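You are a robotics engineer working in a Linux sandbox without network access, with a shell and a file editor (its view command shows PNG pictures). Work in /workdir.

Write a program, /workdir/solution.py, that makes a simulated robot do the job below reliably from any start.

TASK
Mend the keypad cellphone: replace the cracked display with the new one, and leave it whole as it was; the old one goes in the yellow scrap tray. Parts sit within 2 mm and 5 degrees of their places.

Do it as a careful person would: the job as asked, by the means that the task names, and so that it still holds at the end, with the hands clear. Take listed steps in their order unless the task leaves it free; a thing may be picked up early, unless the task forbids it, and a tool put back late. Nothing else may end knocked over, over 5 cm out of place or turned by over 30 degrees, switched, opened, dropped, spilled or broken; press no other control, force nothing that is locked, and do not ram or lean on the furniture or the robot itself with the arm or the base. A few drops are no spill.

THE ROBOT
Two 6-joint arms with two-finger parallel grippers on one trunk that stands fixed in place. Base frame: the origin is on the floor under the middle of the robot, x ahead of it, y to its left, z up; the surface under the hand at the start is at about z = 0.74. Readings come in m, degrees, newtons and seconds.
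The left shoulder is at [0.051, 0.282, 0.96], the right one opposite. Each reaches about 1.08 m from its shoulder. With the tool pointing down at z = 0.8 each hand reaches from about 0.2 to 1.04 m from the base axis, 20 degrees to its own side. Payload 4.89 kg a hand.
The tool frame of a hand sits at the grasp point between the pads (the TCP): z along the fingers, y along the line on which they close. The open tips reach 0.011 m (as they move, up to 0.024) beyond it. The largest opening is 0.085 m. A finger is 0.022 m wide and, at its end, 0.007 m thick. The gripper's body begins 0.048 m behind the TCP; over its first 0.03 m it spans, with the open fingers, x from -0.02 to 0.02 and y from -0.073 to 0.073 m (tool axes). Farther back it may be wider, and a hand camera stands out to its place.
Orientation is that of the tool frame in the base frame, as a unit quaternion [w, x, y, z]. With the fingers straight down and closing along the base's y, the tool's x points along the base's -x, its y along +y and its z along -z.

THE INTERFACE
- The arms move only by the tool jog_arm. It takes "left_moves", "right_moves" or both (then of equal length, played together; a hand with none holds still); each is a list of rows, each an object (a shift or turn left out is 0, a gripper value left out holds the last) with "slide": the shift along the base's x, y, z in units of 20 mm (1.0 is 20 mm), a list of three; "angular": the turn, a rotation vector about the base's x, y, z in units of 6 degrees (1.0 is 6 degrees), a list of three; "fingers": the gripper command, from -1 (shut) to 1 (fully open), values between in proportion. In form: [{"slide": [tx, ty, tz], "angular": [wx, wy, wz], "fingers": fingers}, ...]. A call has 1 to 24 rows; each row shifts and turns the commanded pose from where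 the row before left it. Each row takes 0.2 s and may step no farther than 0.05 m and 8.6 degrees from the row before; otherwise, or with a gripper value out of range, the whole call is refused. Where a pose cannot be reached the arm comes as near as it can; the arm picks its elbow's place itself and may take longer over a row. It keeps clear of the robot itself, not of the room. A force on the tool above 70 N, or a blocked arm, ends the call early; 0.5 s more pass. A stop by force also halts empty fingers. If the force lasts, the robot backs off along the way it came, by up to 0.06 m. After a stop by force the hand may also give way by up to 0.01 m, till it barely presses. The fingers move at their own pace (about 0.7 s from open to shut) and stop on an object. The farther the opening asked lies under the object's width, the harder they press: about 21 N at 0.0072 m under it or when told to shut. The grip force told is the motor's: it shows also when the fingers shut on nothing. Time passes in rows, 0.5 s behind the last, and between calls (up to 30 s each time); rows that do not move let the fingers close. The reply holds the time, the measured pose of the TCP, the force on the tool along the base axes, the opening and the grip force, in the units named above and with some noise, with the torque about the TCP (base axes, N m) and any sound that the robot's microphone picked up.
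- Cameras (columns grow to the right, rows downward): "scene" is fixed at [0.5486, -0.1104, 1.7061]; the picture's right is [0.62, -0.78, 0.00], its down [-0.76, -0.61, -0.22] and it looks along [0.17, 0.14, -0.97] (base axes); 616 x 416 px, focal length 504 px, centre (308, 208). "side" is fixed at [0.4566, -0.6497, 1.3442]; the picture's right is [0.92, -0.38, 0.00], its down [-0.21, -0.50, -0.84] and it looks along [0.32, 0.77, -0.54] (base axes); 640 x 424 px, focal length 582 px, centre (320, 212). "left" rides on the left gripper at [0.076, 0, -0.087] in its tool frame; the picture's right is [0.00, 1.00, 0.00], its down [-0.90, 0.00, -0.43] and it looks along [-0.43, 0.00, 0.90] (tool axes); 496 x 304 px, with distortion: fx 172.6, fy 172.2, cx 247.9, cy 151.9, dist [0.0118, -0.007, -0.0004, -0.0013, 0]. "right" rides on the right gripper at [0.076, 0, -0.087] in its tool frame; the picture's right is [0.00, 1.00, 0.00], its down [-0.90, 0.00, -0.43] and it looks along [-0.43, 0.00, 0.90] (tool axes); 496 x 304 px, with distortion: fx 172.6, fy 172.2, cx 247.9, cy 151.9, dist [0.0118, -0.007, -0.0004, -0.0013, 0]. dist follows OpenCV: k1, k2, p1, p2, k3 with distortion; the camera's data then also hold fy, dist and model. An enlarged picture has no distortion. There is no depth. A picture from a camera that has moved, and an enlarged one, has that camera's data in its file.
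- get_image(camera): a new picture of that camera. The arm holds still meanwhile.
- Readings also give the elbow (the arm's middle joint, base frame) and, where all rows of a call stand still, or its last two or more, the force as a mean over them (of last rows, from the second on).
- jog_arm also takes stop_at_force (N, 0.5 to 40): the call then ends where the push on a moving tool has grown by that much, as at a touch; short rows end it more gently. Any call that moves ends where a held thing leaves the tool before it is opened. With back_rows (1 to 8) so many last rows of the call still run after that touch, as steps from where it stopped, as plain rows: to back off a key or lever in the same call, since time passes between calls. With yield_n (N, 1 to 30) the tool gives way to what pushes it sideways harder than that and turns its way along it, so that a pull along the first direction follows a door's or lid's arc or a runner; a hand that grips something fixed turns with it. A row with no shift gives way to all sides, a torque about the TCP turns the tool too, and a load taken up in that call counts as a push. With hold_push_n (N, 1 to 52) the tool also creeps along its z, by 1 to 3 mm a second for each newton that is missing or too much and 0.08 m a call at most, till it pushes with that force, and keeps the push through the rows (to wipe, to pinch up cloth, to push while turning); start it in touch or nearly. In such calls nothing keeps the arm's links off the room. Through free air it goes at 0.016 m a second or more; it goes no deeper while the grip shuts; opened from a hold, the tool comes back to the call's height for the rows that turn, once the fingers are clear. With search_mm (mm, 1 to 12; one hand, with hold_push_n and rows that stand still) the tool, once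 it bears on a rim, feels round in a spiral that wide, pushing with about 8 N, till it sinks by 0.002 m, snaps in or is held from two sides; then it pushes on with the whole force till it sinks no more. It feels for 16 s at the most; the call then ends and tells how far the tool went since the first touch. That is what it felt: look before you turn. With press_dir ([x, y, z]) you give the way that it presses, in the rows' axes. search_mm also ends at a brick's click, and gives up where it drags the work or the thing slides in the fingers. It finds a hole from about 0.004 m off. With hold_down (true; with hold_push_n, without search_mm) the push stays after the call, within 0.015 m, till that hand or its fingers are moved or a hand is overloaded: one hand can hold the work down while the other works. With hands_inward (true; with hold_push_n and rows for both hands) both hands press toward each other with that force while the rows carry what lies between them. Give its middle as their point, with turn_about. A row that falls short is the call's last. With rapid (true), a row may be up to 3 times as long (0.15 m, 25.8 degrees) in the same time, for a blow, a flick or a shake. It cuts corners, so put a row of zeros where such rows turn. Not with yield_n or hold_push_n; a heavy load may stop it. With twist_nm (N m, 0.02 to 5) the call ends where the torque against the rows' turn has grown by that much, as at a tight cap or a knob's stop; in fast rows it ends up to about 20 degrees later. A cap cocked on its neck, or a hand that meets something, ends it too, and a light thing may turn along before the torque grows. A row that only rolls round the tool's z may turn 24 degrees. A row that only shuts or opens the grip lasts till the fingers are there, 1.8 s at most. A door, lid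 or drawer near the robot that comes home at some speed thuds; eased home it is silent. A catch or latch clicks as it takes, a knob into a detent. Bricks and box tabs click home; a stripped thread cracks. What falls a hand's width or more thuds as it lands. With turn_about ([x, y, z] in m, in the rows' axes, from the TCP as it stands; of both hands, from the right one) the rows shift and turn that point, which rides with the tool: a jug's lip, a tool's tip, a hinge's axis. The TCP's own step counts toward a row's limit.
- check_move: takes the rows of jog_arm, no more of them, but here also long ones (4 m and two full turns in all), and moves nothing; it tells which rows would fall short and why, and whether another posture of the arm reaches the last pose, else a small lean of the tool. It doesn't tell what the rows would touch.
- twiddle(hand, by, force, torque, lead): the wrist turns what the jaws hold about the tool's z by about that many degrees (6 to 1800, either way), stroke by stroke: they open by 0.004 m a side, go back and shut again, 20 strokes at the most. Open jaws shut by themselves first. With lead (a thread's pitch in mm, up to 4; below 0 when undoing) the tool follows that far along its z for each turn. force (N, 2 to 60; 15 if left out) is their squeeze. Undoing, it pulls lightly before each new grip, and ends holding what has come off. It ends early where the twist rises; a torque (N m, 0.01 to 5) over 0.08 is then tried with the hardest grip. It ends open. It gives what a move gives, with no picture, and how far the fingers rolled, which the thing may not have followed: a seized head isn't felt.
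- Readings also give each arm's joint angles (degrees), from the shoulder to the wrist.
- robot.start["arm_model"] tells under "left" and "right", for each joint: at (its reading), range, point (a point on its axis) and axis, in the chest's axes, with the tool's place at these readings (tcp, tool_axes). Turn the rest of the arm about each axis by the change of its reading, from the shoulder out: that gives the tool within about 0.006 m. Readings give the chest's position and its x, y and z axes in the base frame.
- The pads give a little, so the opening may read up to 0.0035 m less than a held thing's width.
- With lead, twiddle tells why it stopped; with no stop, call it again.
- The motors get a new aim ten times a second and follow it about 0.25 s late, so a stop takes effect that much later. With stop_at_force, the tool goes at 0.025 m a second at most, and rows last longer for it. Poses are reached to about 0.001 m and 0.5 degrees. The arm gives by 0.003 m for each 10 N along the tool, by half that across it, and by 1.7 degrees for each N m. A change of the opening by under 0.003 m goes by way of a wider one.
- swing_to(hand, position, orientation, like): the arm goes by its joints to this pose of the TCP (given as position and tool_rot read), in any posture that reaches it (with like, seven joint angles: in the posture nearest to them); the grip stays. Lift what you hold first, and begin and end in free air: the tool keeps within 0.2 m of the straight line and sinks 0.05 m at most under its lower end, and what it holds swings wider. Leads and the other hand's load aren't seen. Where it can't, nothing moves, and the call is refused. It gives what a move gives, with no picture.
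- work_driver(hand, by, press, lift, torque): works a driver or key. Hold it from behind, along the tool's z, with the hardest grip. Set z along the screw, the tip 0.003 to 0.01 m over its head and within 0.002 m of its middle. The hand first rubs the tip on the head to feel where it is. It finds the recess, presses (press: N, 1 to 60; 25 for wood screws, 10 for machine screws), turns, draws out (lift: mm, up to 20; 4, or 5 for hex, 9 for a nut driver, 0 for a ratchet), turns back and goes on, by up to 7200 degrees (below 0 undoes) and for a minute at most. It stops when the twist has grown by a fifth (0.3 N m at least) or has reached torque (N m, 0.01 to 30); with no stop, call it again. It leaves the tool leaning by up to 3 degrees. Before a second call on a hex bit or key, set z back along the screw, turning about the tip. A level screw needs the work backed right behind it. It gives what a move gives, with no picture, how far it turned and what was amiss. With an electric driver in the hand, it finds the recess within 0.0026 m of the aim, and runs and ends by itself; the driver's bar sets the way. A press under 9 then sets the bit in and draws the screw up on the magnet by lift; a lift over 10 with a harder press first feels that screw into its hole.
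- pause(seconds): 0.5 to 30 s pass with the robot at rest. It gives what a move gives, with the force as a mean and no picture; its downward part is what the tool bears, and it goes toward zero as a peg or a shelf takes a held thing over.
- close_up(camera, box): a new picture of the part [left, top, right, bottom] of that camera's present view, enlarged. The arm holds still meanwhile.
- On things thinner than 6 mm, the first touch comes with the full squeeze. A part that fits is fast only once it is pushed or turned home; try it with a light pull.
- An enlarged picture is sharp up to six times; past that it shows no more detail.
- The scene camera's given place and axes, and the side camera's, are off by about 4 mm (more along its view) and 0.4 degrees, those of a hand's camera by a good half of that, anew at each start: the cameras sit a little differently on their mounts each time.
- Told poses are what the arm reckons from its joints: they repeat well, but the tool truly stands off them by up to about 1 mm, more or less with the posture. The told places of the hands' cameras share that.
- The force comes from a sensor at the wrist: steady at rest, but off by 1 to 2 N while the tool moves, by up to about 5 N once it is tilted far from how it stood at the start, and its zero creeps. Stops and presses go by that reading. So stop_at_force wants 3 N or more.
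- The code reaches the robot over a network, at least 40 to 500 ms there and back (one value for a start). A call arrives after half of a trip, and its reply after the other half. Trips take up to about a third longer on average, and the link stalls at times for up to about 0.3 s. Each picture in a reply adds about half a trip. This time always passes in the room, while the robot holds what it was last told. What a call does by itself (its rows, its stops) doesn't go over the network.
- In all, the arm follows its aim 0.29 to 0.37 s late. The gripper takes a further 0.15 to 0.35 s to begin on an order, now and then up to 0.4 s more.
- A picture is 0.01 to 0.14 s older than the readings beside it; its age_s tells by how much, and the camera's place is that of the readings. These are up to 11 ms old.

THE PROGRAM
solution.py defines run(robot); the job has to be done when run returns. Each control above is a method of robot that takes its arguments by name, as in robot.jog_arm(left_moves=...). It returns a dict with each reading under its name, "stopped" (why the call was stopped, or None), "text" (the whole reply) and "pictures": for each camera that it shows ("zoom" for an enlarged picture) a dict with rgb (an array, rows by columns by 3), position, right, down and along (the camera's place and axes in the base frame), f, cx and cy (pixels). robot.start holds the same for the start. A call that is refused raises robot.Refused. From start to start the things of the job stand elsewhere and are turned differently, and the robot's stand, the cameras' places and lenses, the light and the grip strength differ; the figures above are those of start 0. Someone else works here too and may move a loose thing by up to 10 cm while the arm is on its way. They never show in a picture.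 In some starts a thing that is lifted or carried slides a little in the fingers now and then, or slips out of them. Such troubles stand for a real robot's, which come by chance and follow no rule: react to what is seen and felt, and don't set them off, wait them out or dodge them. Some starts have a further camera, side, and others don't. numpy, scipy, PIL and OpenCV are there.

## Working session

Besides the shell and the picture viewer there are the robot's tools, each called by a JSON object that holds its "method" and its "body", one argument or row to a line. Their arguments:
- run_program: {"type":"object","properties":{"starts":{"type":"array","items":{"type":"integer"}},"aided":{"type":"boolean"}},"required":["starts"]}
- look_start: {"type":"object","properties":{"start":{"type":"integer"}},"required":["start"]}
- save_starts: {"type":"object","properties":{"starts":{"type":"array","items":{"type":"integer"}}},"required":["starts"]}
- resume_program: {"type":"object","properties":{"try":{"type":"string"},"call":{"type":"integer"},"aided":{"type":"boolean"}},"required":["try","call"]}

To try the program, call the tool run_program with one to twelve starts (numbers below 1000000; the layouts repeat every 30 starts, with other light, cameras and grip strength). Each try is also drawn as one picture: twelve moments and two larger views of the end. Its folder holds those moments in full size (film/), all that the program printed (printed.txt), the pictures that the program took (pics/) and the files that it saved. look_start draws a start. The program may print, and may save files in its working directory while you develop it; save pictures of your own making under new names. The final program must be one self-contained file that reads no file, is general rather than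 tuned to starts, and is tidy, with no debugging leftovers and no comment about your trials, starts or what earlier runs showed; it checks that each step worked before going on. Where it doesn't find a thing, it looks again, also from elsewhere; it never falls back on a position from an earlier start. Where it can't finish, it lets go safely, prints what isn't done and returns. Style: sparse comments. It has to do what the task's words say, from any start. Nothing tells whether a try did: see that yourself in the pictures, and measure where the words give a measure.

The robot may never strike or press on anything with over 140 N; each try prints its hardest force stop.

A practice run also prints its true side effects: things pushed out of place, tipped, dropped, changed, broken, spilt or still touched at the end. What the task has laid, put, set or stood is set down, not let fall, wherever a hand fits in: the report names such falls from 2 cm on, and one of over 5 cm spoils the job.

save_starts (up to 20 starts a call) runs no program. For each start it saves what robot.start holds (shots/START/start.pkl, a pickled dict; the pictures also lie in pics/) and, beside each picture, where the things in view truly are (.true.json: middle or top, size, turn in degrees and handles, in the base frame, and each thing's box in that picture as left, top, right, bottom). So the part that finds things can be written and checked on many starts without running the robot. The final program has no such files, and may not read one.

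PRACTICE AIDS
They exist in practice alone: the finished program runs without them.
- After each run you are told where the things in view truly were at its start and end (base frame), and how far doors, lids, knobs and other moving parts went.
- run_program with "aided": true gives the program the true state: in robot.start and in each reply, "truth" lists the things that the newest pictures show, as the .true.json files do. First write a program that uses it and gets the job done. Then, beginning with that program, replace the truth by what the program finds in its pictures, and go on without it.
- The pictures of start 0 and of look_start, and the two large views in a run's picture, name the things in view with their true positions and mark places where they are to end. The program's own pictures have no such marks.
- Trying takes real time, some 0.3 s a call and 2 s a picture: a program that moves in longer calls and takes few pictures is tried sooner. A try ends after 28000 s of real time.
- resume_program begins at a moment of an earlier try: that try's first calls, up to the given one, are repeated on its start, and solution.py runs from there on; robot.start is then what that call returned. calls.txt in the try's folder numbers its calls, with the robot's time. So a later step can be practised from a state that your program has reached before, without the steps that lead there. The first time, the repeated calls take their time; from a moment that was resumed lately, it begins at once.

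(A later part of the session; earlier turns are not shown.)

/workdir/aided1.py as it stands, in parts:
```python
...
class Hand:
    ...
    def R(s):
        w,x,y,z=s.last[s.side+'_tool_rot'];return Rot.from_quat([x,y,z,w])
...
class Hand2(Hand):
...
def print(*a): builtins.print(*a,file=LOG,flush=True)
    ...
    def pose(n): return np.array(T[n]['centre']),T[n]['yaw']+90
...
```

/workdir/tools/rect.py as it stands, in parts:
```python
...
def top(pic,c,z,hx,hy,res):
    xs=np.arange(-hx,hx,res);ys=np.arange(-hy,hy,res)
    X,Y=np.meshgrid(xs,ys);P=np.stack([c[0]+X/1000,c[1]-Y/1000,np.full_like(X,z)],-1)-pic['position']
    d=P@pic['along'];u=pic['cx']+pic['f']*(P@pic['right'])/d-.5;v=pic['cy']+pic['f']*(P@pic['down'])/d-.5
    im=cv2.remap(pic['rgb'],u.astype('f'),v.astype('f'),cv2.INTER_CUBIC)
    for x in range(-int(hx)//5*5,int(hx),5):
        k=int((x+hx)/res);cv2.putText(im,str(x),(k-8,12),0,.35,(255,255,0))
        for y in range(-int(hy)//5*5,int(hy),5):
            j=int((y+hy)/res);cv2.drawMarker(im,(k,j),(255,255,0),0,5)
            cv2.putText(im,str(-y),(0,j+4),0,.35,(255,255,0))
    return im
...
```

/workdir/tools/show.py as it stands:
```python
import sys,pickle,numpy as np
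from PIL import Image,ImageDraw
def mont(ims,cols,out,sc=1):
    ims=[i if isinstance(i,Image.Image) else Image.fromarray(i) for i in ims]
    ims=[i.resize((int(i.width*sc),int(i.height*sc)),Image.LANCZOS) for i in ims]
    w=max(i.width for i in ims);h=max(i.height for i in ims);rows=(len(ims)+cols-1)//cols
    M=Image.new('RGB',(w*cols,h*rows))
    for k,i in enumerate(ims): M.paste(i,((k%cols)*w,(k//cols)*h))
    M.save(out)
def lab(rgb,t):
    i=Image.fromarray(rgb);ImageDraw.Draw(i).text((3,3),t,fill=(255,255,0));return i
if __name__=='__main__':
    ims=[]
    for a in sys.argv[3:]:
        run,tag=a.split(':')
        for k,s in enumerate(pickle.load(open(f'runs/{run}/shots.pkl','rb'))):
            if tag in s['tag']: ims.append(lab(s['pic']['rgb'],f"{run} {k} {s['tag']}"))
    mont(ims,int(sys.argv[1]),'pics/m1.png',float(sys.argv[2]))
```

View /workdir/pics/m1.png

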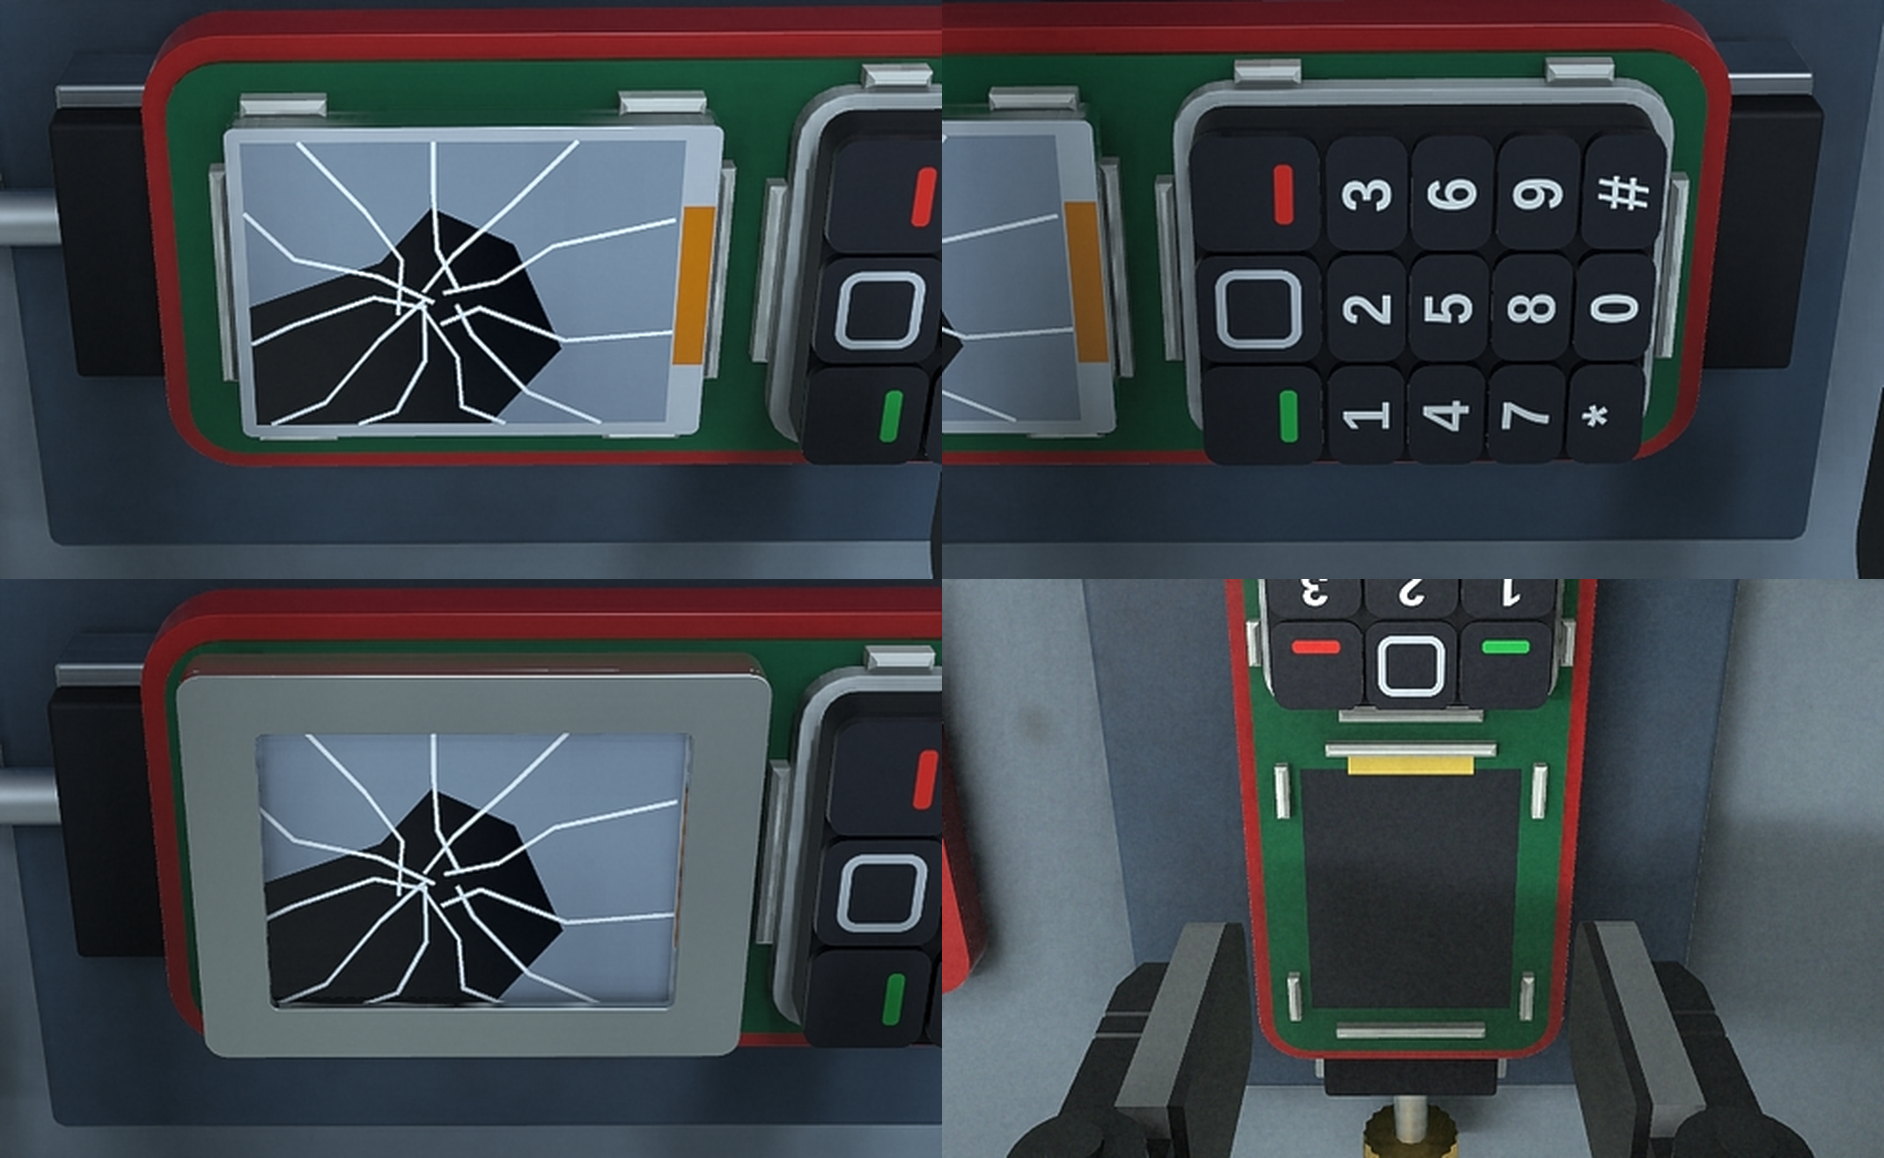

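```bash
cd /workdir && cat > src/a_geom.py <<'E'
"""Replace the cracked display of a clamped keypad phone. Lengths are in mm, angles in degrees."""
import cv2
import numpy as np
from scipy.spatial.transform import Rotation

UP = np.array([0.0, 0.0, 1.0])


def unit(v):
    return v / np.linalg.norm(v, axis=-1, keepdims=True)


def turn(rotvec):
    return Rotation.from_rotvec(rotvec, degrees=True).as_matrix()


def rotvec(rot):
    return Rotation.from_matrix(rot).as_rotvec(degrees=True)


def wrap(angle, period=360):
    return (angle + period / 2) % period - period / 2


def corners(xs, ys, zs):
    return np.array([[x, y, z] for x in xs for y in ys for z in zs], float)


class Pose:
    def __init__(self, at=(0, 0, 0), yaw=0.0, rot=None):
        self.at = np.array(at, float)
        self.rot = turn(yaw * UP) if rot is None else rot
        self.yaw = np.degrees(np.arctan2(self.rot[1, 0], self.rot[0, 0]))
        self.tilt = np.degrees(np.arccos(np.clip(self.rot[2, 2], -1, 1)))
        self.z = self.at[2]

    def __call__(self, points):
        return np.asarray(points, float) @ self.rot.T + self.at

    def __mul__(self, other):
        return Pose(self(other.at), rot=self.rot @ other.rot)

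    def inverse(self):
        return Pose(-self.at @ self.rot, rot=self.rot.T)

    def moved(self, shift, twist=(0, 0, 0)):
        return Pose(self.at + shift, rot=turn(twist) @ self.rot)

    def level(self, z):
        return Pose([*self.at[:2], z], self.yaw)

    def gap(self, other):
        return np.linalg.norm((self.at - other.at)[:2])
E
cat > tools/dims.py <<'E'
import sys,pickle
sys.path.insert(0,'tools')
exec(open('src/a_geom.py').read())
from show import mont,lab
np.set_printoptions(precision=2,suppress=True,linewidth=200)
RED,GREEN,AMBER,LIGHT,METAL=range(5)
FLIP=np.diag([-1.,1,-1])
class View:
    def __init__(s,sh):
        p=sh['pic'];s.rgb=p['rgb'];s.told=Pose(p['position']*1000,rot=Rotation.from_matrix(np.array([p['right'],p['down'],p['along']]).T).as_matrix());s.cam=s.told
        s.f=p['f'];s.c=np.array([p['cx'],p['cy']])-.5;s.tool=Pose(sh['p']*1000,rot=sh['R']@FLIP);s.w=sh['w']*1000
        r,g,b=cv2.split(cv2.GaussianBlur(p['rgb'].astype('f'),(0,0),.8))
        s.t=[r-g,g-r,g-b,np.minimum(np.minimum(r,g),b),np.minimum(r,g)-.7*b]
        s.mask=np.ones(r.shape,np.uint8)
        tip=np.interp(s.w,[0,20,35.6,43.6,50.4,60.5,70.6,85.3],[23.7,23.8,22.8,21.8,20.8,18.5,15.7,10.7])
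        for side in(-1,1):
            P=np.vstack([corners([-14,14],[s.w/2-2,s.w/2+10],[-tip-2]),corners([-20,20],[s.w/2-2,s.w/2+30],[48])])*[1,side,1]
            cv2.fillConvexPoly(s.mask,cv2.convexHull(s.proj(s.tool(P)).astype(np.int32)),0)
    def proj(s,P):
        q=s.cam.inverse()(P);return (q[...,:2]/q[...,2:]*s.f+s.c).astype('f')
    def samp(s,im,P): return cv2.remap(im,s.proj(P),None,cv2.INTER_CUBIC)
def edge(name,axis,sign,v,lo,hi,z,tone,painted=False):
    return dict(name=name,axis=axis,sign=sign,v=v,lo=lo,hi=hi,z=z,tone=tone,painted=painted)
def rect(name,x0,x1,h,z,r,tone,hole=False,painted=False):
    k=-1 if hole else 1
    return [edge(name+' near',0,-k,x0,-h+r,h-r,z,tone,painted),edge(name+' far',0,k,x1,-h+r,h-r,z,tone,painted),edge(name+' left',1,k,h,x0+r,x1-r,z,tone,painted),edge(name+' right',1,-k,-h,x0+r,x1-r,z,tone,painted)]
def match(v,e,pose,reach):
    t=np.arange(e['lo'],e['hi'],.7);P=np.zeros((len(t),3));P[:,e['axis']]=e['v'];P[:,1-e['axis']]=t;P[:,2]=e['z']
    n=pose.rot[:,e['axis']]*e['sign'];P=pose(P);ray=P-v.cam.at
    m=unit(np.cross(ray,np.cross(n,pose.rot[:,2])));m*=np.sign(m@n)[:,None]
    ok=(cv2.remap(v.mask,v.proj(P[:,None]+m[:,None]*np.array([-1.5,1.5])[:,None]),None,0).min(1)>0)&(e['painted']|(ray@n>0))
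    px=np.median(ray@v.cam.rot[:,2])/v.f;k=int(reach/px)+2;st=np.arange(-k,k+1)*px
    pr=v.samp(v.t[e['tone']],P[:,None]+st[:,None]*m[:,None]);g=pr[:,:-2]-pr[:,2:]
    i=g[:,1:-1].argmax(1)+1;a,b,c=(g[np.arange(len(g)),i+d] for d in(-1,0,1))
    ok&=(b>=a)&(b>=c)&(b>4);off=(i-(k-1)+.5*(a-c)/np.minimum(a-2*b+c,-1e-6))*px
    return P[ok],m[ok],off[ok]
def bundle(groups,mount,free_mount=True,free_dims=True,it=14,reach0=4):
    # groups: [views, edges, pose]
    E={id(e):e for g in groups for e in g[1]};idx={k:i for i,k in enumerate(E)};N=6+6*len(groups)+2*len(E)
    for k in range(it):
        reach=max(.7,reach0*.6**k);J=[];R=[];L=[]
        for gi,g in enumerate(groups):
            for vi,v in enumerate(g[0]):
                v.cam=v.told*mount
                for e in g[1]:
                    P,m,off=match(v,e,g[2],reach);j=np.zeros((len(P),N))
                    j[:,:3]=-m@v.cam.rot;j[:,3:6]=-np.radians(np.cross(P-v.cam.at,m))@v.cam.rot
                    j[:,6+6*gi:9+6*gi]=m;j[:,9+6*gi:12+6*gi]=np.radians(np.cross(P-g[2].at,m))
                    c=6+6*len(groups)+2*idx[id(e)];j[:,c]=m@g[2].rot[:,e['axis']];j[:,c+1]=m[:,2]
                    J.append(j);R.append(off);L.append((gi,vi,e['name'],np.median(off) if len(off)>3 else np.nan))
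        J=np.vstack(J);R=np.concatenate(R)
        pri=np.full(N,1e-3)
        if not free_mount: pri[:6]=1e9
        pri[6+6*len(groups)::2]=.3 if free_dims and k>2 else 1e9;pri[7+6*len(groups)::2]=.3 if free_dims==2 and k>5 else 1e9
        x=np.zeros(N)
        for _ in range(6):
            w=1/(1+((R-J@x)/(reach/4))**2);x=np.linalg.solve(J.T@(J*w[:,None])+np.diag(pri),J.T@(w*R))
        mount=mount*Pose(x[:3],rot=turn(x[3:6]))
        for gi,g in enumerate(groups): g[2]=g[2].moved(x[6+6*gi:9+6*gi],x[9+6*gi:12+6*gi])
        for kk,e in E.items(): c=6+6*len(groups)+2*idx[kk];e['v']+=x[c];e['z']+=x[c+1]
    print('mount',mount.at,rotvec(mount.rot),'mad',np.median(abs(R)).round(3))
    for g in groups: print('pose',g[2].at,rotvec(g[2].rot))
    for e in E.values(): print('%-16s %7.2f z %5.2f'%(e['name'],e['v'],e['z']),np.array([l[3] for l in L if l[2]==e['name']]))
    return mount
if __name__=='__main__':
  for run,c in (('21',[655,25]),('26',[655,75])):
    T={}
    for s in pickle.load(open(f'runs/015_start{run}/shots.pkl','rb')): T.setdefault(s['tag'],[]).append(View(s))
    F=rect('out',-58,58,25,0,10,RED)+rect('key',-50.6,-6.5,19.1,0,5,RED,True)+rect('lens',3.9,47.6,16.9,0,3,RED,True)
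    G=[[T['closed'],F,Pose([*c,782])],[T['fascia'],F,Pose([c[0],c[1]-105,755])]]
    m=bundle(G,Pose(),reach0=6)
    pickle.dump((m.at,m.rot,G[0][2].at,G[0][2].rot),open(f'pics/mount{run}.pkl','wb'))
E
python3 tools/dims.py
```

```text
mount [ 0.03 -9.3  17.37] [ 0.06 -0.09 -0.03] mad 0.047
pose [655.09  26.6  757.99] [ 0.15  0.05 -0.03]
pose [655.31 -78.35 730.96] [-0.04  0.13 -0.05]
out near          -58.06 z -0.00 [  nan   nan  0.14  0.05 -0.02 -0.12   nan   nan -0.01 -0.06  0.01  0.29]
out far            58.04 z -0.00 [-0.05  0.01 -0.05 -0.    0.32  0.28 -0.15  0.03  0.02 -0.01  0.02 -0.03]
out left           25.05 z  0.00 [ 0.08 -0.05 -0.01 -0.02  0.02   nan -0.11  0.05  0.05 -0.04  0.03   nan]
out right         -25.06 z  0.00 [-0.12  0.12  0.05 -0.02   nan  0.01  0.04 -0.02 -0.06 -0.03   nan  0.04]
key near          -50.63 z -0.00 [ 0.11   nan   nan   nan   nan   nan -0.11   nan   nan   nan   nan   nan]
key far            -6.50 z  0.00 [  nan  0.08   nan  0.08 -0.15   nan   nan -0.04   nan -0.   -0.01   nan]
key left           19.03 z  0.00 [  nan   nan   nan   nan   nan  0.01   nan   nan   nan   nan   nan -0.01]
key right         -19.08 z -0.00 [  nan   nan   nan   nan  0.02   nan   nan   nan   nan   nan -0.02   nan]
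lens near           3.95 z -0.00 [-0.1  -0.08 -0.09 -0.09  0.13  0.26 -0.1   0.13  0.06  0.05  0.   -0.01]
lens far           47.60 z  0.00 [nan nan nan nan nan nan nan nan nan nan nan nan]
lens left          17.07 z -0.00 [  nan   nan   nan   nan   nan -0.07   nan   nan   nan   nan   nan  0.06]
lens right        -17.01 z -0.00 [  nan   nan   nan   nan -0.03   nan   nan   nan   nan   nan  0.02   nan]
mount [  0.72   8.03 -15.77] [ 0.35 -0.04 -0.07] mad 0.063
pose [654.64  75.03 799.23] [-0.46 -0.07 -0.02]
pose [654.7  -29.42 772.16] [-0.47  0.15 -0.03]
out near          -58.17 z -0.00 [  nan   nan   nan  0.08  0.08 -0.01   nan   nan   nan  0.08 -0.08 -0.1 ]
out far            58.12 z  0.00 [ 0.15 -0.01  0.26  0.16  0.02  0.09 -0.08 -0.16 -0.24 -0.04 -0.01  0.05]
out left           25.30 z -0.00 [-0.02 -0.02  0.16  0.   -0.04   nan  0.04  0.05 -0.09 -0.04  0.01   nan]
out right         -25.05 z  0.00 [ 0.08  0.14 -0.02 -0.06   nan -0.06 -0.14 -0.03  0.09 -0.06   nan  0.1 ]
key near          -50.48 z  0.00 [ 0.13   nan   nan   nan   nan   nan -0.13   nan   nan   nan   nan   nan]
key far            -6.61 z  0.00 [  nan  0.22   nan -0.06 -0.04   nan   nan  0.05   nan  0.03 -0.1    nan]
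key left           18.79 z  0.00 [  nan   nan   nan   nan   nan  0.01   nan   nan   nan   nan   nan -0.  ]
key right         -18.94 z -0.00 [  nan   nan   nan   nan  0.02   nan   nan   nan   nan   nan -0.02   nan]
lens near           3.93 z  0.00 [ 0.07 -0.33 -0.07 -0.03 -0.05 -0.09  0.01  0.02  0.01  0.02  0.08  0.18]
lens far           47.60 z  0.00 [nan nan nan nan nan nan nan nan nan nan nan nan]
lens left          16.86 z -0.00 [  nan   nan   nan   nan   nan -0.23   nan   nan   nan   nan   nan  0.14]
lens right        -16.95 z -0.00 [  nan   nan   nan   nan -0.12   nan   nan   nan   nan   nan  0.11   nan]
```

```bash
cd /workdir && cat > tools/dims2.py <<'E'
from dims import *
import dims
for run,c in (('21',[655,25]),('26',[655,75])):
    print('=========',run)
    T={}
    for s in pickle.load(open(f'runs/015_start{run}/shots.pkl','rb')): T.setdefault(s['tag'],[]).append(View(s))
    a,r,pa,pr=pickle.load(open(f'pics/mount{run}.pkl','rb'))
    dz=782-pa[2];m=Pose(a+(dz*UP)@T['closed'][0].told.rot,rot=r);ph=Pose(pa+dz*UP,rot=pr);print(m.at,ph.at)
    B=rect('rim',-58,58,25,-9,10,RED)+rect('pcb',-56,56,22.4,-8,9,GREEN)
    G=[[T['keypad']+T['cracked on'],B,ph]];bundle(G,m,False,2,reach0=1.5);x=ph.inverse()*G[0][2];print('rel',x.at,rotvec(x.rot))
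    K=rect('out',-27.5,27.5,21.5,0,4,METAL,painted=True)+rect('win',-20.5,20.5,15.5,0,3,METAL,True,True)
    G=[[T['bracket on'],K,ph*Pose([26,0,-2.8])],[T['bracket'],K,ph*Pose([54.5,200,-30.8])]];bundle(G,m,False,1,reach0=2);x=ph.inverse()*G[0][2];print('rel',x.at,rotvec(x.rot))
    D=rect('out',-23.5,23.5,17.5,0,2,LIGHT,painted=True)+rect('strip',-23.1,-20.3,8.75,0,.5,AMBER,painted=True)
    S=rect('screen',-19.8,22,16,0,1,LIGHT,True,True)
    G=[[T['cracked on'],D,ph*Pose([26,0,-4])],[T['new'],D+S,ph*Pose([-35,120,-24])]];bundle(G,m,False,1,reach0=1.5);x=ph.inverse()*G[0][2];print('rel',x.at,rotvec(x.rot));x=ph.inverse()*G[1][2];print('rel',x.at,rotvec(x.rot))
E
python3 tools/dims2.py
```

```text
========= 21
[ 0.05  1.02 -4.31] [655.09  26.6  782.  ]
mount [ 0.05  1.02 -4.31] [ 0.06 -0.09 -0.03] mad 0.057
pose [655.48  26.53 783.08] [ 0.03  0.11 -0.02]
rim near          -57.84 z -7.98 [  nan   nan   nan  0.1  -0.08 -0.01   nan   nan   nan   nan   nan   nan]
rim far            57.66 z -9.32 [  nan   nan   nan   nan   nan   nan  0.02 -0.12 -0.27 -0.01  0.1   0.13]
rim left           25.01 z -9.59 [-0.07 -0.02  0.08   nan -0.08   nan  0.04  0.37 -0.1    nan  0.03   nan]
rim right         -25.04 z -9.98 [ 0.02  0.03 -0.08   nan   nan -0.02  0.01 -0.27  0.09   nan   nan  0.01]
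pcb near          -55.07 z -5.40 [  nan  0.1    nan  0.04 -0.13 -0.03   nan   nan   nan   nan   nan   nan]
pcb far            55.25 z -8.42 [  nan   nan   nan   nan   nan   nan  0.01 -0.14 -0.28 -0.02  0.08  0.15]
pcb left           22.53 z -8.55 [-0.06 -0.01  0.09 -0.19 -0.15   nan  0.05  0.4  -0.06  0.03  0.05   nan]
pcb right         -22.50 z -8.76 [ 0.03  0.01 -0.06   nan   nan  0.13  0.01 -0.31  0.09   nan   nan -0.04]
rel [ 0.39 -0.06  1.09] [-0.12  0.06  0.01]
mount [ 0.05  1.02 -4.31] [ 0.06 -0.09 -0.03] mad 0.076
pose [681.26  26.62 779.29] [ 0.11 -0.27 -0.05]
pose [709.5  226.35 751.63] [ 0.11  0.08 -0.03]
out near          -27.47 z -0.00 [-0.04  0.12  0.09  0.25 -0.08 -0.06  0.07   nan -0.04 -0.03 -0.17  0.01]
out far            27.48 z  0.00 [ 0.11 -0.02  0.01 -0.18  0.16  0.14 -0.04 -0.   -0.15 -0.02  0.13 -0.09]
out left           21.52 z  0.00 [ 0.28  0.12 -0.1  -0.17  0.01  0.16  0.06 -0.02 -0.19   nan  0.05 -0.15]
out right         -21.46 z -0.00 [ 0.05  0.07 -0.03   nan  0.04 -0.09 -0.12 -0.05  0.08   nan -0.02  0.04]
win near          -20.51 z -0.00 [ 0.06 -0.18 -0.02  0.39 -0.01 -0.   -0.07  0.09  0.01 -0.03  0.19 -0.03]
win far            20.50 z -0.00 [-0.04 -0.01  0.23  0.18 -0.08 -0.17  0.03 -0.04  0.14 -0.01 -0.12  0.03]
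win left           15.47 z -0.00 [-0.15 -0.01  0.05  0.2   0.04 -0.23 -0.16 -0.01  0.09  0.15 -0.03 -0.02]
win right         -15.53 z  0.00 [ 0.21 -0.05 -0.03 -0.24  0.    0.04  0.22  0.08 -0.03 -0.12  0.13 -0.11]
rel [26.18  0.02 -2.69] [-0.04 -0.32 -0.03]
mount [ 0.05  1.02 -4.31] [ 0.06 -0.09 -0.03] mad 0.081
pose [681.1   26.56 778.44] [ 0.07 -0.45 -0.08]
pose [620.09 146.76 758.28] [ 0.35 -0.13 -0.04]
out near          -23.54 z -0.00 [ 0.1   0.18  0.32  0.01 -0.02 -0.14  0.18   nan  0.24 -0.03  0.   -0.05]
out far            23.62 z -0.00 [ 0.27 -0.23 -0.28 -0.08  0.03  0.09 -0.17 -0.   -0.25  0.03  0.16  0.09]
out left           17.57 z  0.00 [-0.02  0.29 -0.19 -0.07  0.03  0.09  0.13  0.03 -0.13   nan  0.04 -0.04]
out right         -17.53 z  0.00 [ 0.04 -0.29  0.14 -0.01 -0.01 -0.06 -0.16 -0.02  0.04  0.26 -0.04  0.05]
strip near        -23.25 z -0.00 [-0.26  0.18  0.13  0.   -0.07 -0.13  0.05   nan  0.15 -0.02 -0.02 -0.06]
strip far         -20.26 z -0.00 [ 0.13 -0.15 -0.18  0.01  0.04  0.16 -0.12  0.   -0.16  0.04  0.03  0.07]
strip left          9.00 z  0.00 [nan nan nan nan nan nan nan nan nan nan nan nan]
strip right        -9.01 z  0.00 [nan nan nan nan nan nan nan nan nan nan nan nan]
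screen near       -19.93 z -0.00 [-0.01  0.02 -0.1   0.03  0.06  0.06]
screen far         22.16 z -0.00 [ 0.16  0.02  0.26 -0.02 -0.15 -0.09]
screen left        16.02 z  0.00 [-0.14 -0.03  0.12  0.34 -0.09  0.02]
screen right      -16.05 z  0.00 [ 0.17  0.03 -0.05 -0.27  0.07 -0.07]
rel [26.02 -0.04 -3.53] [-0.08 -0.51 -0.06]
rel [-35.03 120.09 -24.06] [ 0.21 -0.19 -0.01]
========= 26
[ 0.73  0.59 -0.23] [654.64  75.03 782.  ]
mount [ 0.73  0.59 -0.23] [ 0.35 -0.04 -0.07] mad 0.097
pose [654.97  75.15 783.33] [ 0.02  0.15 -0.01]
rim near          -57.65 z -6.67 [  nan   nan   nan  0.17 -0.06 -0.03   nan   nan   nan   nan   nan   nan]
rim far            57.61 z -9.37 [  nan   nan   nan   nan   nan   nan  0.01 -0.06 -0.02  0.07  0.01  0.  ]
rim left           25.13 z -10.48 [-0.06 -0.11  0.18   nan  0.08   nan -0.21  0.04  0.24   nan -0.03   nan]
rim right         -25.11 z -9.67 [ 0.02  0.2  -0.18   nan   nan -0.3   0.23  0.01 -0.26   nan   nan  0.06]
pcb near          -55.13 z -5.54 [  nan   nan   nan  0.16 -0.05 -0.04   nan   nan   nan   nan   nan   nan]
pcb far            55.16 z -8.68 [  nan   nan   nan   nan   nan   nan  0.01 -0.11 -0.03  0.09  0.02  0.02]
pcb left           22.45 z -9.27 [-0.01 -0.04  0.25 -0.09  0.06   nan -0.14  0.14  0.34 -0.13 -0.     nan]
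pcb right         -22.47 z -8.32 [ 0.03  0.19 -0.17   nan   nan -0.14  0.24 -0.03 -0.25   nan   nan -0.01]
rel [0.33 0.11 1.33] [0.48 0.23 0.01]
mount [ 0.73  0.59 -0.23] [ 0.35 -0.04 -0.07] mad 0.077
pose [680.59  75.03 779.96] [-0.02 -0.11 -0.04]
pose [709.26 275.57 751.65] [-0.04 -0.11 -0.19]
out near          -27.50 z  0.00 [-0.11   nan  0.06  0.08 -0.06  0.02 -0.29   nan  0.05  0.03  0.08 -0.32]
out far            27.51 z  0.00 [ 0.11  0.02  0.07 -0.09  0.   -0.08  0.25  0.07 -0.17 -0.09 -0.09  0.24]
out left           21.54 z -0.00 [ 0.21  0.23  0.35 -0.05 -0.07 -0.03 -0.05 -0.15  0.04   nan -0.01 -0.03]
out right         -21.54 z -0.00 [ 0.07 -0.08  0.12   nan  0.01 -0.05  0.01  0.12 -0.06   nan -0.01 -0.24]
win near          -20.41 z  0.00 [ 0.06  0.08 -0.    0.45  0.59 -0.16  0.27  0.02 -0.09 -0.14 -0.13  0.24]
win far            20.40 z -0.00 [-0.03 -0.09  0.15  0.07 -0.01  0.02 -0.23 -0.06  0.16  0.02  0.07 -0.3 ]
win left           15.42 z -0.00 [ 0.01 -0.01 -0.09  0.16  0.05  0.04  0.02  0.15 -0.08 -0.05  0.   -0.14]
win right         -15.42 z -0.00 [ 0.06  0.06  0.17 -0.21 -0.09 -0.06  0.   -0.14  0.06 -0.   -0.01  0.05]
rel [25.95  0.03 -2.08] [ 0.44 -0.04 -0.02]
mount [ 0.73  0.59 -0.23] [ 0.35 -0.04 -0.07] mad 0.073
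pose [680.48  74.77 778.49] [ 0.08 -0.11 -0.04]
pose [619.56 195.1  758.44] [ 0.1   0.16 -0.04]
out near          -23.57 z -0.00 [ 0.18  0.03  0.1  -0.02 -0.06  0.02  0.01   nan  0.17  0.06  0.14 -0.06]
out far            23.66 z  0.00 [ 0.43 -0.2  -0.25  0.04 -0.01 -0.07  0.14  0.04 -0.06  0.11 -0.1   0.01]
out left           17.60 z -0.00 [-0.02  0.22  0.47 -0.07 -0.1   0.   -0.01 -0.03  0.47  0.08 -0.06 -0.02]
out right         -17.57 z -0.00 [ 0.13 -0.17 -0.41  0.08  0.07  0.03  0.04  0.07 -0.48   nan  0.   -0.13]
strip near        -23.16 z  0.00 [-0.26  0.11 -0.15  0.02 -0.08  0.1  -0.16   nan  0.05  0.11  0.13 -0.06]
strip far         -20.33 z  0.00 [ 0.01 -0.07  0.03  0.02  0.03  0.01  0.09  0.   -0.04 -0.03 -0.11  0.07]
strip left          8.92 z -0.00 [nan nan nan nan nan nan nan nan nan nan nan nan]
strip right        -8.91 z -0.00 [nan nan nan nan nan nan nan nan nan nan nan nan]
screen near       -19.89 z  0.00 [ 0.24  0.02  0.04 -0.05 -0.08  0.05]
screen far         22.11 z  0.00 [-0.1   0.02  0.09 -0.11  0.1  -0.02]
screen left        15.97 z -0.00 [ 0.05  0.07 -0.44 -0.1   0.06 -0.  ]
screen right      -16.00 z -0.00 [-0.02 -0.06  0.5  -0.04 -0.02  0.08]
rel [25.84 -0.22 -3.55] [ 0.54 -0.03 -0.02]
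rel [-35.15 120.24 -22.55] [ 0.56  0.24 -0.02]
```

```bash
cd /workdir && head -12 runs/015_start26/calls.txt | cut -c1-200; cat > tools/dims3.py <<'E'
from dims import *
for run,c in (('21',[655,25]),('26',[655,75])):
    print('=========',run)
    T={}
    S=pickle.load(open(f'runs/015_start{run}/shots.pkl','rb'))
    for s in S: v=View(s);v.sh=s;T.setdefault(s['tag'],[]).append(v)
    a,r,pa,pr=pickle.load(open(f'pics/mount{run}.pkl','rb'))
    dz=782-pa[2];m=Pose(a+(dz*UP)@T['closed'][0].told.rot,rot=r);ph=Pose(pa+dz*UP)
    F=rect('out',-58,58,25,0,10,RED)+rect('key',-50.6,-6.5,19.,0,5,RED,True)+rect('lens',4,47.6,17,0,3,RED,True)
    B=rect('rim',-58,58,25,-9,10,RED)+rect('pcb',-55.4,55.4,22.4,-8.5,9,GREEN)
    K=rect('out',-27.5,27.5,21.5,0,4,METAL,painted=True)+rect('win',-20.5,20.5,15.5,0,3,METAL,True,True)
    D=rect('out',-23.5,23.5,17.5,0,2,LIGHT,painted=True)+rect('strip',-23.2,-20.3,9,0,.5,AMBER,painted=True)
    Sc=rect('screen',-20,22,16,0,1,LIGHT,True,True)
    G=[[T['closed'],F,ph],[T['fascia'],F,ph*Pose([0,-105,-27])],[T['bracket on'],K,ph*Pose([26,0,-2.8])],[T['bracket'],K,ph*Pose([54.5,200,-30.8])],[T['cracked on']+T['pocket'],D,ph*Pose([26,0,-4])],[T['keypad'],B,ph],[T['new'],D+Sc,ph*Pose([-35,120,-24])]]
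    import io,contextlib
    o=io.StringIO()
    with contextlib.redirect_stdout(o): m=bundle(G,m,True,0,reach0=2)
    print('\n'.join(o.getvalue().split('\n')[:8]))
    for g in G:
        for v in g[0]:
            P,M,O=map(np.concatenate,zip(*[match(v,e,g[2],1) for e in g[1]]))
            d=(P-v.cam.at)@v.cam.rot[:,2]
            J=(M@v.cam.rot)[:,:2]*d[:,None]/172.6;x=np.zeros(2)
            for _ in range(9): w=1/(1+((O-J@x)/.15)**2);x=np.linalg.solve(J.T@(J*w[:,None]),J.T@(w*O))
            k=v.f/172.6;c=v.c+.5
            print('%-10s'%v.sh['tag'],'rawpx',x,'zoom %.3f'%k,v.rgb.shape[:2],'box',np.array([247.9-c[0]/k,151.9-c[1]/k,247.9+(v.rgb.shape[1]-c[0])/k,151.9+(v.rgb.shape[0]-c[1])/k]),v.sh['pic']['age_s'],(v.tool.inverse()*v.told).at)
E
python3 tools/dims3.py
```

```text
1 3.5 s jog_arm
2 6.3 s jog_arm
3 7.7 s jog_arm
4 9.4 s jog_arm
5 9.8 s close_up
6 11.9 s jog_arm
7 12.3 s close_up
8 14.7 s jog_arm
9 15.0 s close_up
10 19.0 s jog_arm
11 19.4 s close_up
12 21.7 s jog_arm
========= 21
mount [-0.12 -2.54  3.28] [ 0.04 -0.04 -0.01] mad 0.074
pose [655.15  26.63 773.81] [ 0.15  0.07 -0.02]
pose [655.32 -78.32 746.83] [-0.06  0.12 -0.05]
pose [681.31  26.63 771.04] [ 0.06 -0.15 -0.06]
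pose [709.56 226.39 743.41] [ 0.04  0.24 -0.02]
pose [681.07  26.47 770.19] [ 0.09 -0.72 -0.1 ]
pose [655.2   26.71 774.51] [-0.72  0.15 -0.06]
pose [620.18 146.76 750.17] [ 0.38 -0.09 -0.05]
closed     rawpx [ 0.05 -0.12] zoom 1.919 (305, 496) box [118.71  87.02 377.19 245.96] 0.037 [-75.7   1.5  86.1]
closed     rawpx [-0.23 -0.04] zoom 1.656 (305, 496) box [ 98.06  -0.17 397.5  183.96] 0.02 [-75.6   1.1  86.4]
closed     rawpx [-0.02 -0.05] zoom 2.751 (305, 496) box [158.06  56.13 338.33 166.98] 0.036 [-75.5   1.3  86.3]
closed     rawpx [0.09 0.1 ] zoom 2.369 (305, 496) box [143.64   5.3  353.   134.04] 0.045 [-74.02  -0.19  86.2 ]
closed     rawpx [-0.15  0.  ] zoom 2.744 (305, 496) box [157.83 111.93 338.55 223.06] 0.037 [-74.22  -0.29  86.5 ]
closed     rawpx [0.24 0.07] zoom 2.577 (305, 496) box [149.53  85.86 342.   204.21] 0.022 [-77.07   0.57  86.3 ]
fascia     rawpx [-0.08 -0.2 ] zoom 2.194 (305, 496) box [134.29  84.02 360.41 223.06] 0.033 [-75.46   1.38  86.31]
fascia     rawpx [0.01 0.13] zoom 1.975 (305, 496) box [121.93  -0.14 373.06 154.28] 0.026 [-75.3    1.45  86.5 ]
fascia     rawpx [0.07 0.05] zoom 3.055 (305, 496) box [167.02  56.12 329.37 155.96] 0.029 [-75.43   1.85  86.35]
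fascia     rawpx [0.01 0.1 ] zoom 2.826 (305, 496) box [162.43  15.22 337.97 123.16] 0.028 [-74.04  -0.09  86.19]
fascia     rawpx [ 0.01 -0.04] zoom 3.142 (305, 496) box [170.21 106.   328.07 203.08] 0.02 [-74.16  -0.2   86.41]
fascia     rawpx [-0.07  0.09] zoom 2.977 (305, 496) box [161.42  83.79 328.   186.23] 0.039 [-77.14   0.53  86.78]
bracket on rawpx [0.11 0.07] zoom 3.291 (305, 496) box [172.28 116.69 322.97 209.35] 0.027 [-75.33   1.23  86.05]
bracket on rawpx [-0.09  0.  ] zoom 2.859 (305, 496) box [160.46  10.85 333.94 117.52] 0.02 [-75.23   1.33  86.45]
bracket on rawpx [-0.02 -0.02] zoom 4.727 (305, 496) box [195.12  76.76 300.05 141.28] 0.022 [-75.33   1.48  86.25]
bracket on rawpx [ 0.3  -0.22] zoom 4.081 (305, 496) box [190.82  33.26 312.38 108.01] 0.044 [-74.17  -0.13  86.39]
bracket on rawpx [-0.12  0.01] zoom 4.727 (305, 496) box [198.12 134.79 303.05 199.31] 0.047 [-74.3   -0.41  86.1 ]
bracket on rawpx [ 0.02 -0.12] zoom 4.417 (305, 496) box [186.97 108.99 299.27 178.05] 0.042 [-77.15   0.38  86.47]
bracket    rawpx [ 0.12 -0.05] zoom 4.232 (305, 496) box [188.99 112.93 306.2  185.01] 0.045 [-75.53   1.65  86.55]
bracket    rawpx [0.03 0.09] zoom 3.824 (305, 496) box [182.32  23.8  312.01 103.55] 0.024 [-75.03   1.35  86.35]
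bracket    rawpx [-0.03 -0.01] zoom 5.874 (305, 496) box [204.81  78.04 289.25 129.96] 0.027 [-75.13   1.54  86.24]
bracket    rawpx [ 0.06 -0.15] zoom 5.520 (305, 496) box [207.17  41.98 297.03  97.24] 0.026 [-74.24  -0.36  86.59]
bracket    rawpx [-0.1   0.05] zoom 6.090 (305, 496) box [210.84 127.99 292.29 178.07] 0.029 [-74.04  -0.26  86.19]
bracket    rawpx [-0.09  0.15] zoom 5.754 (305, 496) box [199.5  105.98 285.7  158.99] 0.043 [-76.88   0.35  86.33]
cracked on rawpx [0.03 0.35] zoom 3.248 (305, 496) box [172.28 113.57 324.99 207.47] 0.05 [-75.34   1.52  86.45]
cracked on rawpx [ 0.53 -0.02] zoom 2.859 (305, 496) box [160.46   6.86 333.94 113.53] 0.03 [-75.62   1.62  86.1 ]
cracked on rawpx [-0.02 -0.03] zoom 4.695 (305, 496) box [194.75  74.02 300.41 138.99] 0.032 [-75.44   1.22  86.25]
cracked on rawpx [-0.11  0.23] zoom 4.074 (305, 496) box [194.21  32.69 315.97 107.57] 0.041 [-73.94  -0.37  86.29]
cracked on rawpx [-0.18  0.16] zoom 4.689 (305, 496) box [201.13 135.03 306.91 200.08] 0.021 [-73.95  -0.07  86.09]
cracked on rawpx [ 0.2 -0.1] zoom 4.417 (305, 496) box [182.99 108.   295.29 177.06] 0.022 [-77.17   0.47  86.52]
pocket     rawpx [-0.09 -0.04] zoom 3.270 (305, 496) box [172.3  112.88 323.99 206.15] 0.029 [-75.36   1.48  86.4 ]
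pocket     rawpx [-0.13 -0.35] zoom 2.859 (305, 496) box [160.46   4.83 333.94 111.5 ] 0.052 [-75.43   1.5   86.15]
pocket     rawpx [-0.18  0.04] zoom 4.727 (305, 496) box [195.12  72.74 300.05 137.26] 0.031 [-75.33   1.3   86.35]
pocket     rawpx [ 0.16 -0.13] zoom 4.074 (305, 496) box [196.23  33.21 317.99 108.08] 0.03 [-74.05  -0.23  86.39]
pocket     rawpx [ 0.27 -0.23] zoom 4.727 (305, 496) box [203.07 134.79 308.   199.31] 0.029 [-74.15  -0.03  86.19]
pocket     rawpx [ 0.01 -0.16] zoom 4.417 (305, 496) box [182.99 108.   295.29 177.06] 0.024 [-77.25   0.62  86.07]
keypad     rawpx [-0.08 -0.19] zoom 3.227 (305, 496) box [171.27 110.75 324.97 205.26] 0.043 [-75.49   1.22  86.25]
keypad     rawpx [-0.1  -0.48] zoom 2.857 (305, 496) box [161.44   2.33 335.06 109.09] 0.046 [-75.59   1.6   86.35]
keypad     rawpx [0.08 0.61] zoom 4.682 (305, 496) box [195.12  71.93 301.06 137.08] 0.035 [-75.19   1.53  86.35]
keypad     rawpx [0.04 0.05] zoom 4.074 (305, 496) box [197.21  33.21 318.97 108.08] 0.044 [-74.5   -0.18  86.3 ]
keypad     rawpx [-0.14 -0.02] zoom 4.762 (305, 496) box [204.96 136.03 309.11 200.07] 0.033 [-74.1   -0.07  86.3 ]
keypad     rawpx [ 0.07 -0.08] zoom 4.417 (305, 496) box [180.97 108.   293.27 177.06] 0.048 [-77.14   0.48  86.17]
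new        rawpx [ 0.13 -0.16] zoom 4.470 (305, 496) box [193.12 112.89 304.07 181.11] 0.032 [-75.72   1.85  86.11]
new        rawpx [-0.    0.17] zoom 4.108 (305, 496) box [187.26  18.08 308.01  92.33] 0.022 [-75.41   1.35  86.31]
new        rawpx [-0.03 -0.11] zoom 6.366 (305, 496) box [210.09  77.02 288.   124.93] 0.034 [-75.42   1.75  86.21]
new        rawpx [-0.02 -0.28] zoom 5.781 (305, 496) box [215.64  44.24 301.44  97.  ] 0.02 [-74.32  -0.17  86.49]
new        rawpx [-0.07  0.05] zoom 6.528 (305, 496) box [219.04 134.68 295.02 181.4 ] 0.023 [-74.03   0.03  86.59]
new        rawpx [0.05 0.04] zoom 6.207 (305, 496) box [196.12 109.88 276.03 159.02] 0.037 [-77.12   0.39  86.18]
========= 26
mount [ 0.97  4.83 -9.55] [ 0.27 -0.14 -0.11] mad 0.095
pose [654.55  75.08 792.65] [-0.1  -0.17  0.05]
pose [654.66 -29.41 765.67] [-0.05  0.11 -0.01]
pose [680.6   75.01 790.32] [-0.   -0.01 -0.03]
pose [709.35 275.5  762.14] [-0.03  0.12 -0.18]
pose [680.41  74.84 789.11] [ 0.09 -0.6   0.  ]
pose [654.69  75.31 793.36] [-1.08  0.43  0.06]
pose [619.67 195.08 769.02] [ 0.17  0.   -0.02]
closed     rawpx [-0.05  0.06] zoom 1.919 (305, 496) box [118.71  88.06 377.19 247.01] 0.04 [-76.63   0.1   86.55]
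closed     rawpx [-0.06 -0.2 ] zoom 1.646 (305, 496) box [ 98.08  -0.29 399.42 185.01] 0.044 [-76.93   0.2   86.55]
closed     rawpx [0.   0.25] zoom 2.748 (305, 496) box [157.47  56.08 337.97 167.07] 0.023 [-76.53   0.2   86.75]
closed     rawpx [-0.09  0.14] zoom 2.333 (305, 496) box [142.52   4.25 355.16 135.01] 0.044 [-75.63   0.99  86.52]
closed     rawpx [-0.01 -0.15] zoom 2.744 (305, 496) box [157.36 112.95 338.08 224.08] 0.028 [-75.54   1.21  86.19]
closed     rawpx [-0.03 -0.07] zoom 2.562 (305, 496) box [149.46  86.99 343.06 206.04] 0.026 [-75.84  -0.78  86.5 ]
fascia     rawpx [ 0.11 -0.11] zoom 2.194 (305, 496) box [134.29  84.02 360.41 223.06] 0.046 [-76.6    0.22  86.5 ]
fascia     rawpx [ 0.07 -0.09] zoom 1.983 (305, 496) box [121.91   0.18 372.08 154.02] 0.016 [-77.     0.02  86.6 ]
fascia     rawpx [-0.16 -0.  ] zoom 3.086 (305, 496) box [167.3   57.11 328.04 155.95] 0.039 [-76.6    0.12  86.5 ]
fascia     rawpx [-0.02  0.11] zoom 2.811 (305, 496) box [160.48  14.92 336.96 123.44] 0.02 [-75.47   1.06  86.68]
fascia     rawpx [-0.12 -0.02] zoom 3.144 (305, 496) box [170.27 106.52 328.01 203.52] 0.047 [-75.35   0.89  86.59]
fascia     rawpx [-0.02  0.11] zoom 2.990 (305, 496) box [163.26  83.98 329.13 185.98] 0.035 [-75.7   -0.83  86.58]
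bracket on rawpx [0.08 0.12] zoom 3.278 (305, 496) box [171.96 116.97 323.29 210.02] 0.035 [-76.53   0.18  86.65]
bracket on rawpx [0.25 0.05] zoom 2.876 (305, 496) box [161.5   12.16 333.96 118.21] 0.029 [-76.7    0.03  86.3 ]
bracket on rawpx [0.06 0.1 ] zoom 4.727 (305, 496) box [195.12  76.76 300.05 141.28] 0.045 [-76.63   0.03  86.45]
bracket on rawpx [ 0.17 -0.2 ] zoom 4.071 (305, 496) box [190.2   32.18 312.03 107.1 ] 0.029 [-75.83   0.98  86.72]
bracket on rawpx [-0.06 -0.02] zoom 4.762 (305, 496) box [198.01 135.02 302.16 199.06] 0.046 [-75.22   0.81  86.39]
bracket on rawpx [-0.11  0.  ] zoom 4.417 (305, 496) box [187.47 108.99 299.77 178.05] 0.041 [-76.12  -0.74  86.59]
bracket    rawpx [-0.02  0.2 ] zoom 4.232 (305, 496) box [188.99 113.95 306.2  186.02] 0.024 [-76.5    0.39  86.6 ]
bracket    rawpx [-0.15  0.  ] zoom 3.854 (305, 496) box [183.32  25.1  312.02 104.24] 0.018 [-76.6    0.19  86.6 ]
bracket    rawpx [-0.06 -0.05] zoom 5.874 (305, 496) box [204.81  78.04 289.25 129.96] 0.027 [-76.8    0.09  86.5 ]
bracket    rawpx [0.1  0.19] zoom 5.469 (305, 496) box [205.76  42.21 296.44  97.98] 0.045 [-75.55   0.99  86.49]
bracket    rawpx [0.1  0.08] zoom 6.055 (305, 496) box [210.1  127.84 292.01 178.21] 0.035 [-75.35   1.19  86.39]
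bracket    rawpx [ 0.16 -0.11] zoom 5.840 (305, 496) box [200.14 106.88 285.07 159.11] 0.033 [-76.24  -0.92  86.49]
cracked on rawpx [-0.13  0.24] zoom 3.240 (305, 496) box [171.6  113.97 324.69 208.11] 0.023 [-76.77  -0.26  86.45]
cracked on rawpx [0.24 0.05] zoom 2.859 (305, 496) box [159.48   7.84 332.96 114.51] 0.023 [-76.77  -0.33  86.55]
cracked on rawpx [0.21 0.14] zoom 4.727 (305, 496) box [195.12  74.75 300.05 139.27] 0.026 [-76.58   0.37  86.15]
cracked on rawpx [-0.23 -0.16] zoom 4.074 (305, 496) box [194.21  34.21 315.97 109.09] 0.037 [-75.62   0.92  86.59]
cracked on rawpx [-0.2  -0.26] zoom 4.689 (305, 496) box [200.68 135.03 306.46 200.08] 0.044 [-75.42   1.02  86.59]
cracked on rawpx [0.01 0.03] zoom 4.397 (305, 496) box [184.25 108.85 297.04 178.21] 0.045 [-75.96  -0.97  86.69]
pocket     rawpx [-0.   -0.04] zoom 3.248 (305, 496) box [171.27 112.55 323.98 206.46] 0.026 [-76.77  -0.35  86.75]
pocket     rawpx [ 0.17 -0.29] zoom 2.859 (305, 496) box [160.99   5.36 334.46 112.03] 0.036 [-76.57   0.05  86.75]
pocket     rawpx [-0.05 -0.12] zoom 4.695 (305, 496) box [194.75  73.02 300.41 137.99] 0.019 [-76.77   0.15  86.35]
pocket     rawpx [ 0.2 -0. ] zoom 4.108 (305, 496) box [197.22  34.03 317.96 108.28] 0.04 [-75.5    1.17  86.57]
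pocket     rawpx [ 0.21 -0.01] zoom 4.727 (305, 496) box [203.07 134.79 308.   199.31] 0.02 [-75.5    1.07  86.77]
pocket     rawpx [-0.03 -0.02] zoom 4.437 (305, 496) box [183.26 108.65 295.05 177.39] 0.029 [-75.73  -0.89  86.55]
keypad     rawpx [-0.02  0.32] zoom 3.205 (305, 496) box [170.74 110.93 325.5  206.09] 0.037 [-76.52   0.17  86.44]
keypad     rawpx [-0.14  0.89] zoom 2.876 (305, 496) box [161.5    4.2  333.96 110.25] 0.03 [-76.7   -0.08  86.79]
keypad     rawpx [0.06 1.06] zoom 4.682 (305, 496) box [195.12  71.93 301.06 137.08] 0.02 [-76.52   0.37  86.44]
keypad     rawpx [0.22 0.08] zoom 4.108 (305, 496) box [198.21  33.03 318.96 107.28] 0.031 [-75.62   1.2   86.67]
keypad     rawpx [-0.06 -0.05] zoom 4.727 (305, 496) box [204.09 135.78 309.02 200.3 ] 0.031 [-75.42   1.    86.57]
keypad     rawpx [ 0.1  -0.18] zoom 4.353 (305, 496) box [180.15 108.   294.1  178.07] 0.016 [-76.32  -0.87  86.7 ]
new        rawpx [-0.1   0.05] zoom 4.470 (305, 496) box [193.12 113.89 304.07 182.12] 0.023 [-76.8   -0.06  86.5 ]
new        rawpx [-0.14  0.07] zoom 4.085 (305, 496) box [186.92  18.39 308.34  93.05] 0.023 [-76.6   -0.26  86.6 ]
new        rawpx [0.22 0.02] zoom 6.366 (305, 496) box [209.09  77.02 287.   124.93] 0.019 [-76.5    0.34  86.7 ]
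new        rawpx [-0.04  0.27] zoom 5.846 (305, 496) box [216.13  44.97 300.98  97.14] 0.043 [-75.43   0.94  86.77]
new        rawpx [ 0.09 -0.03] zoom 6.528 (305, 496) box [219.04 134.68 295.02 181.4 ] 0.027 [-75.29   1.09  86.68]
new        rawpx [-0.01 -0.02] zoom 6.207 (305, 496) box [197.13 109.88 277.05 159.02] 0.025 [-76.02  -0.84  86.66]
```

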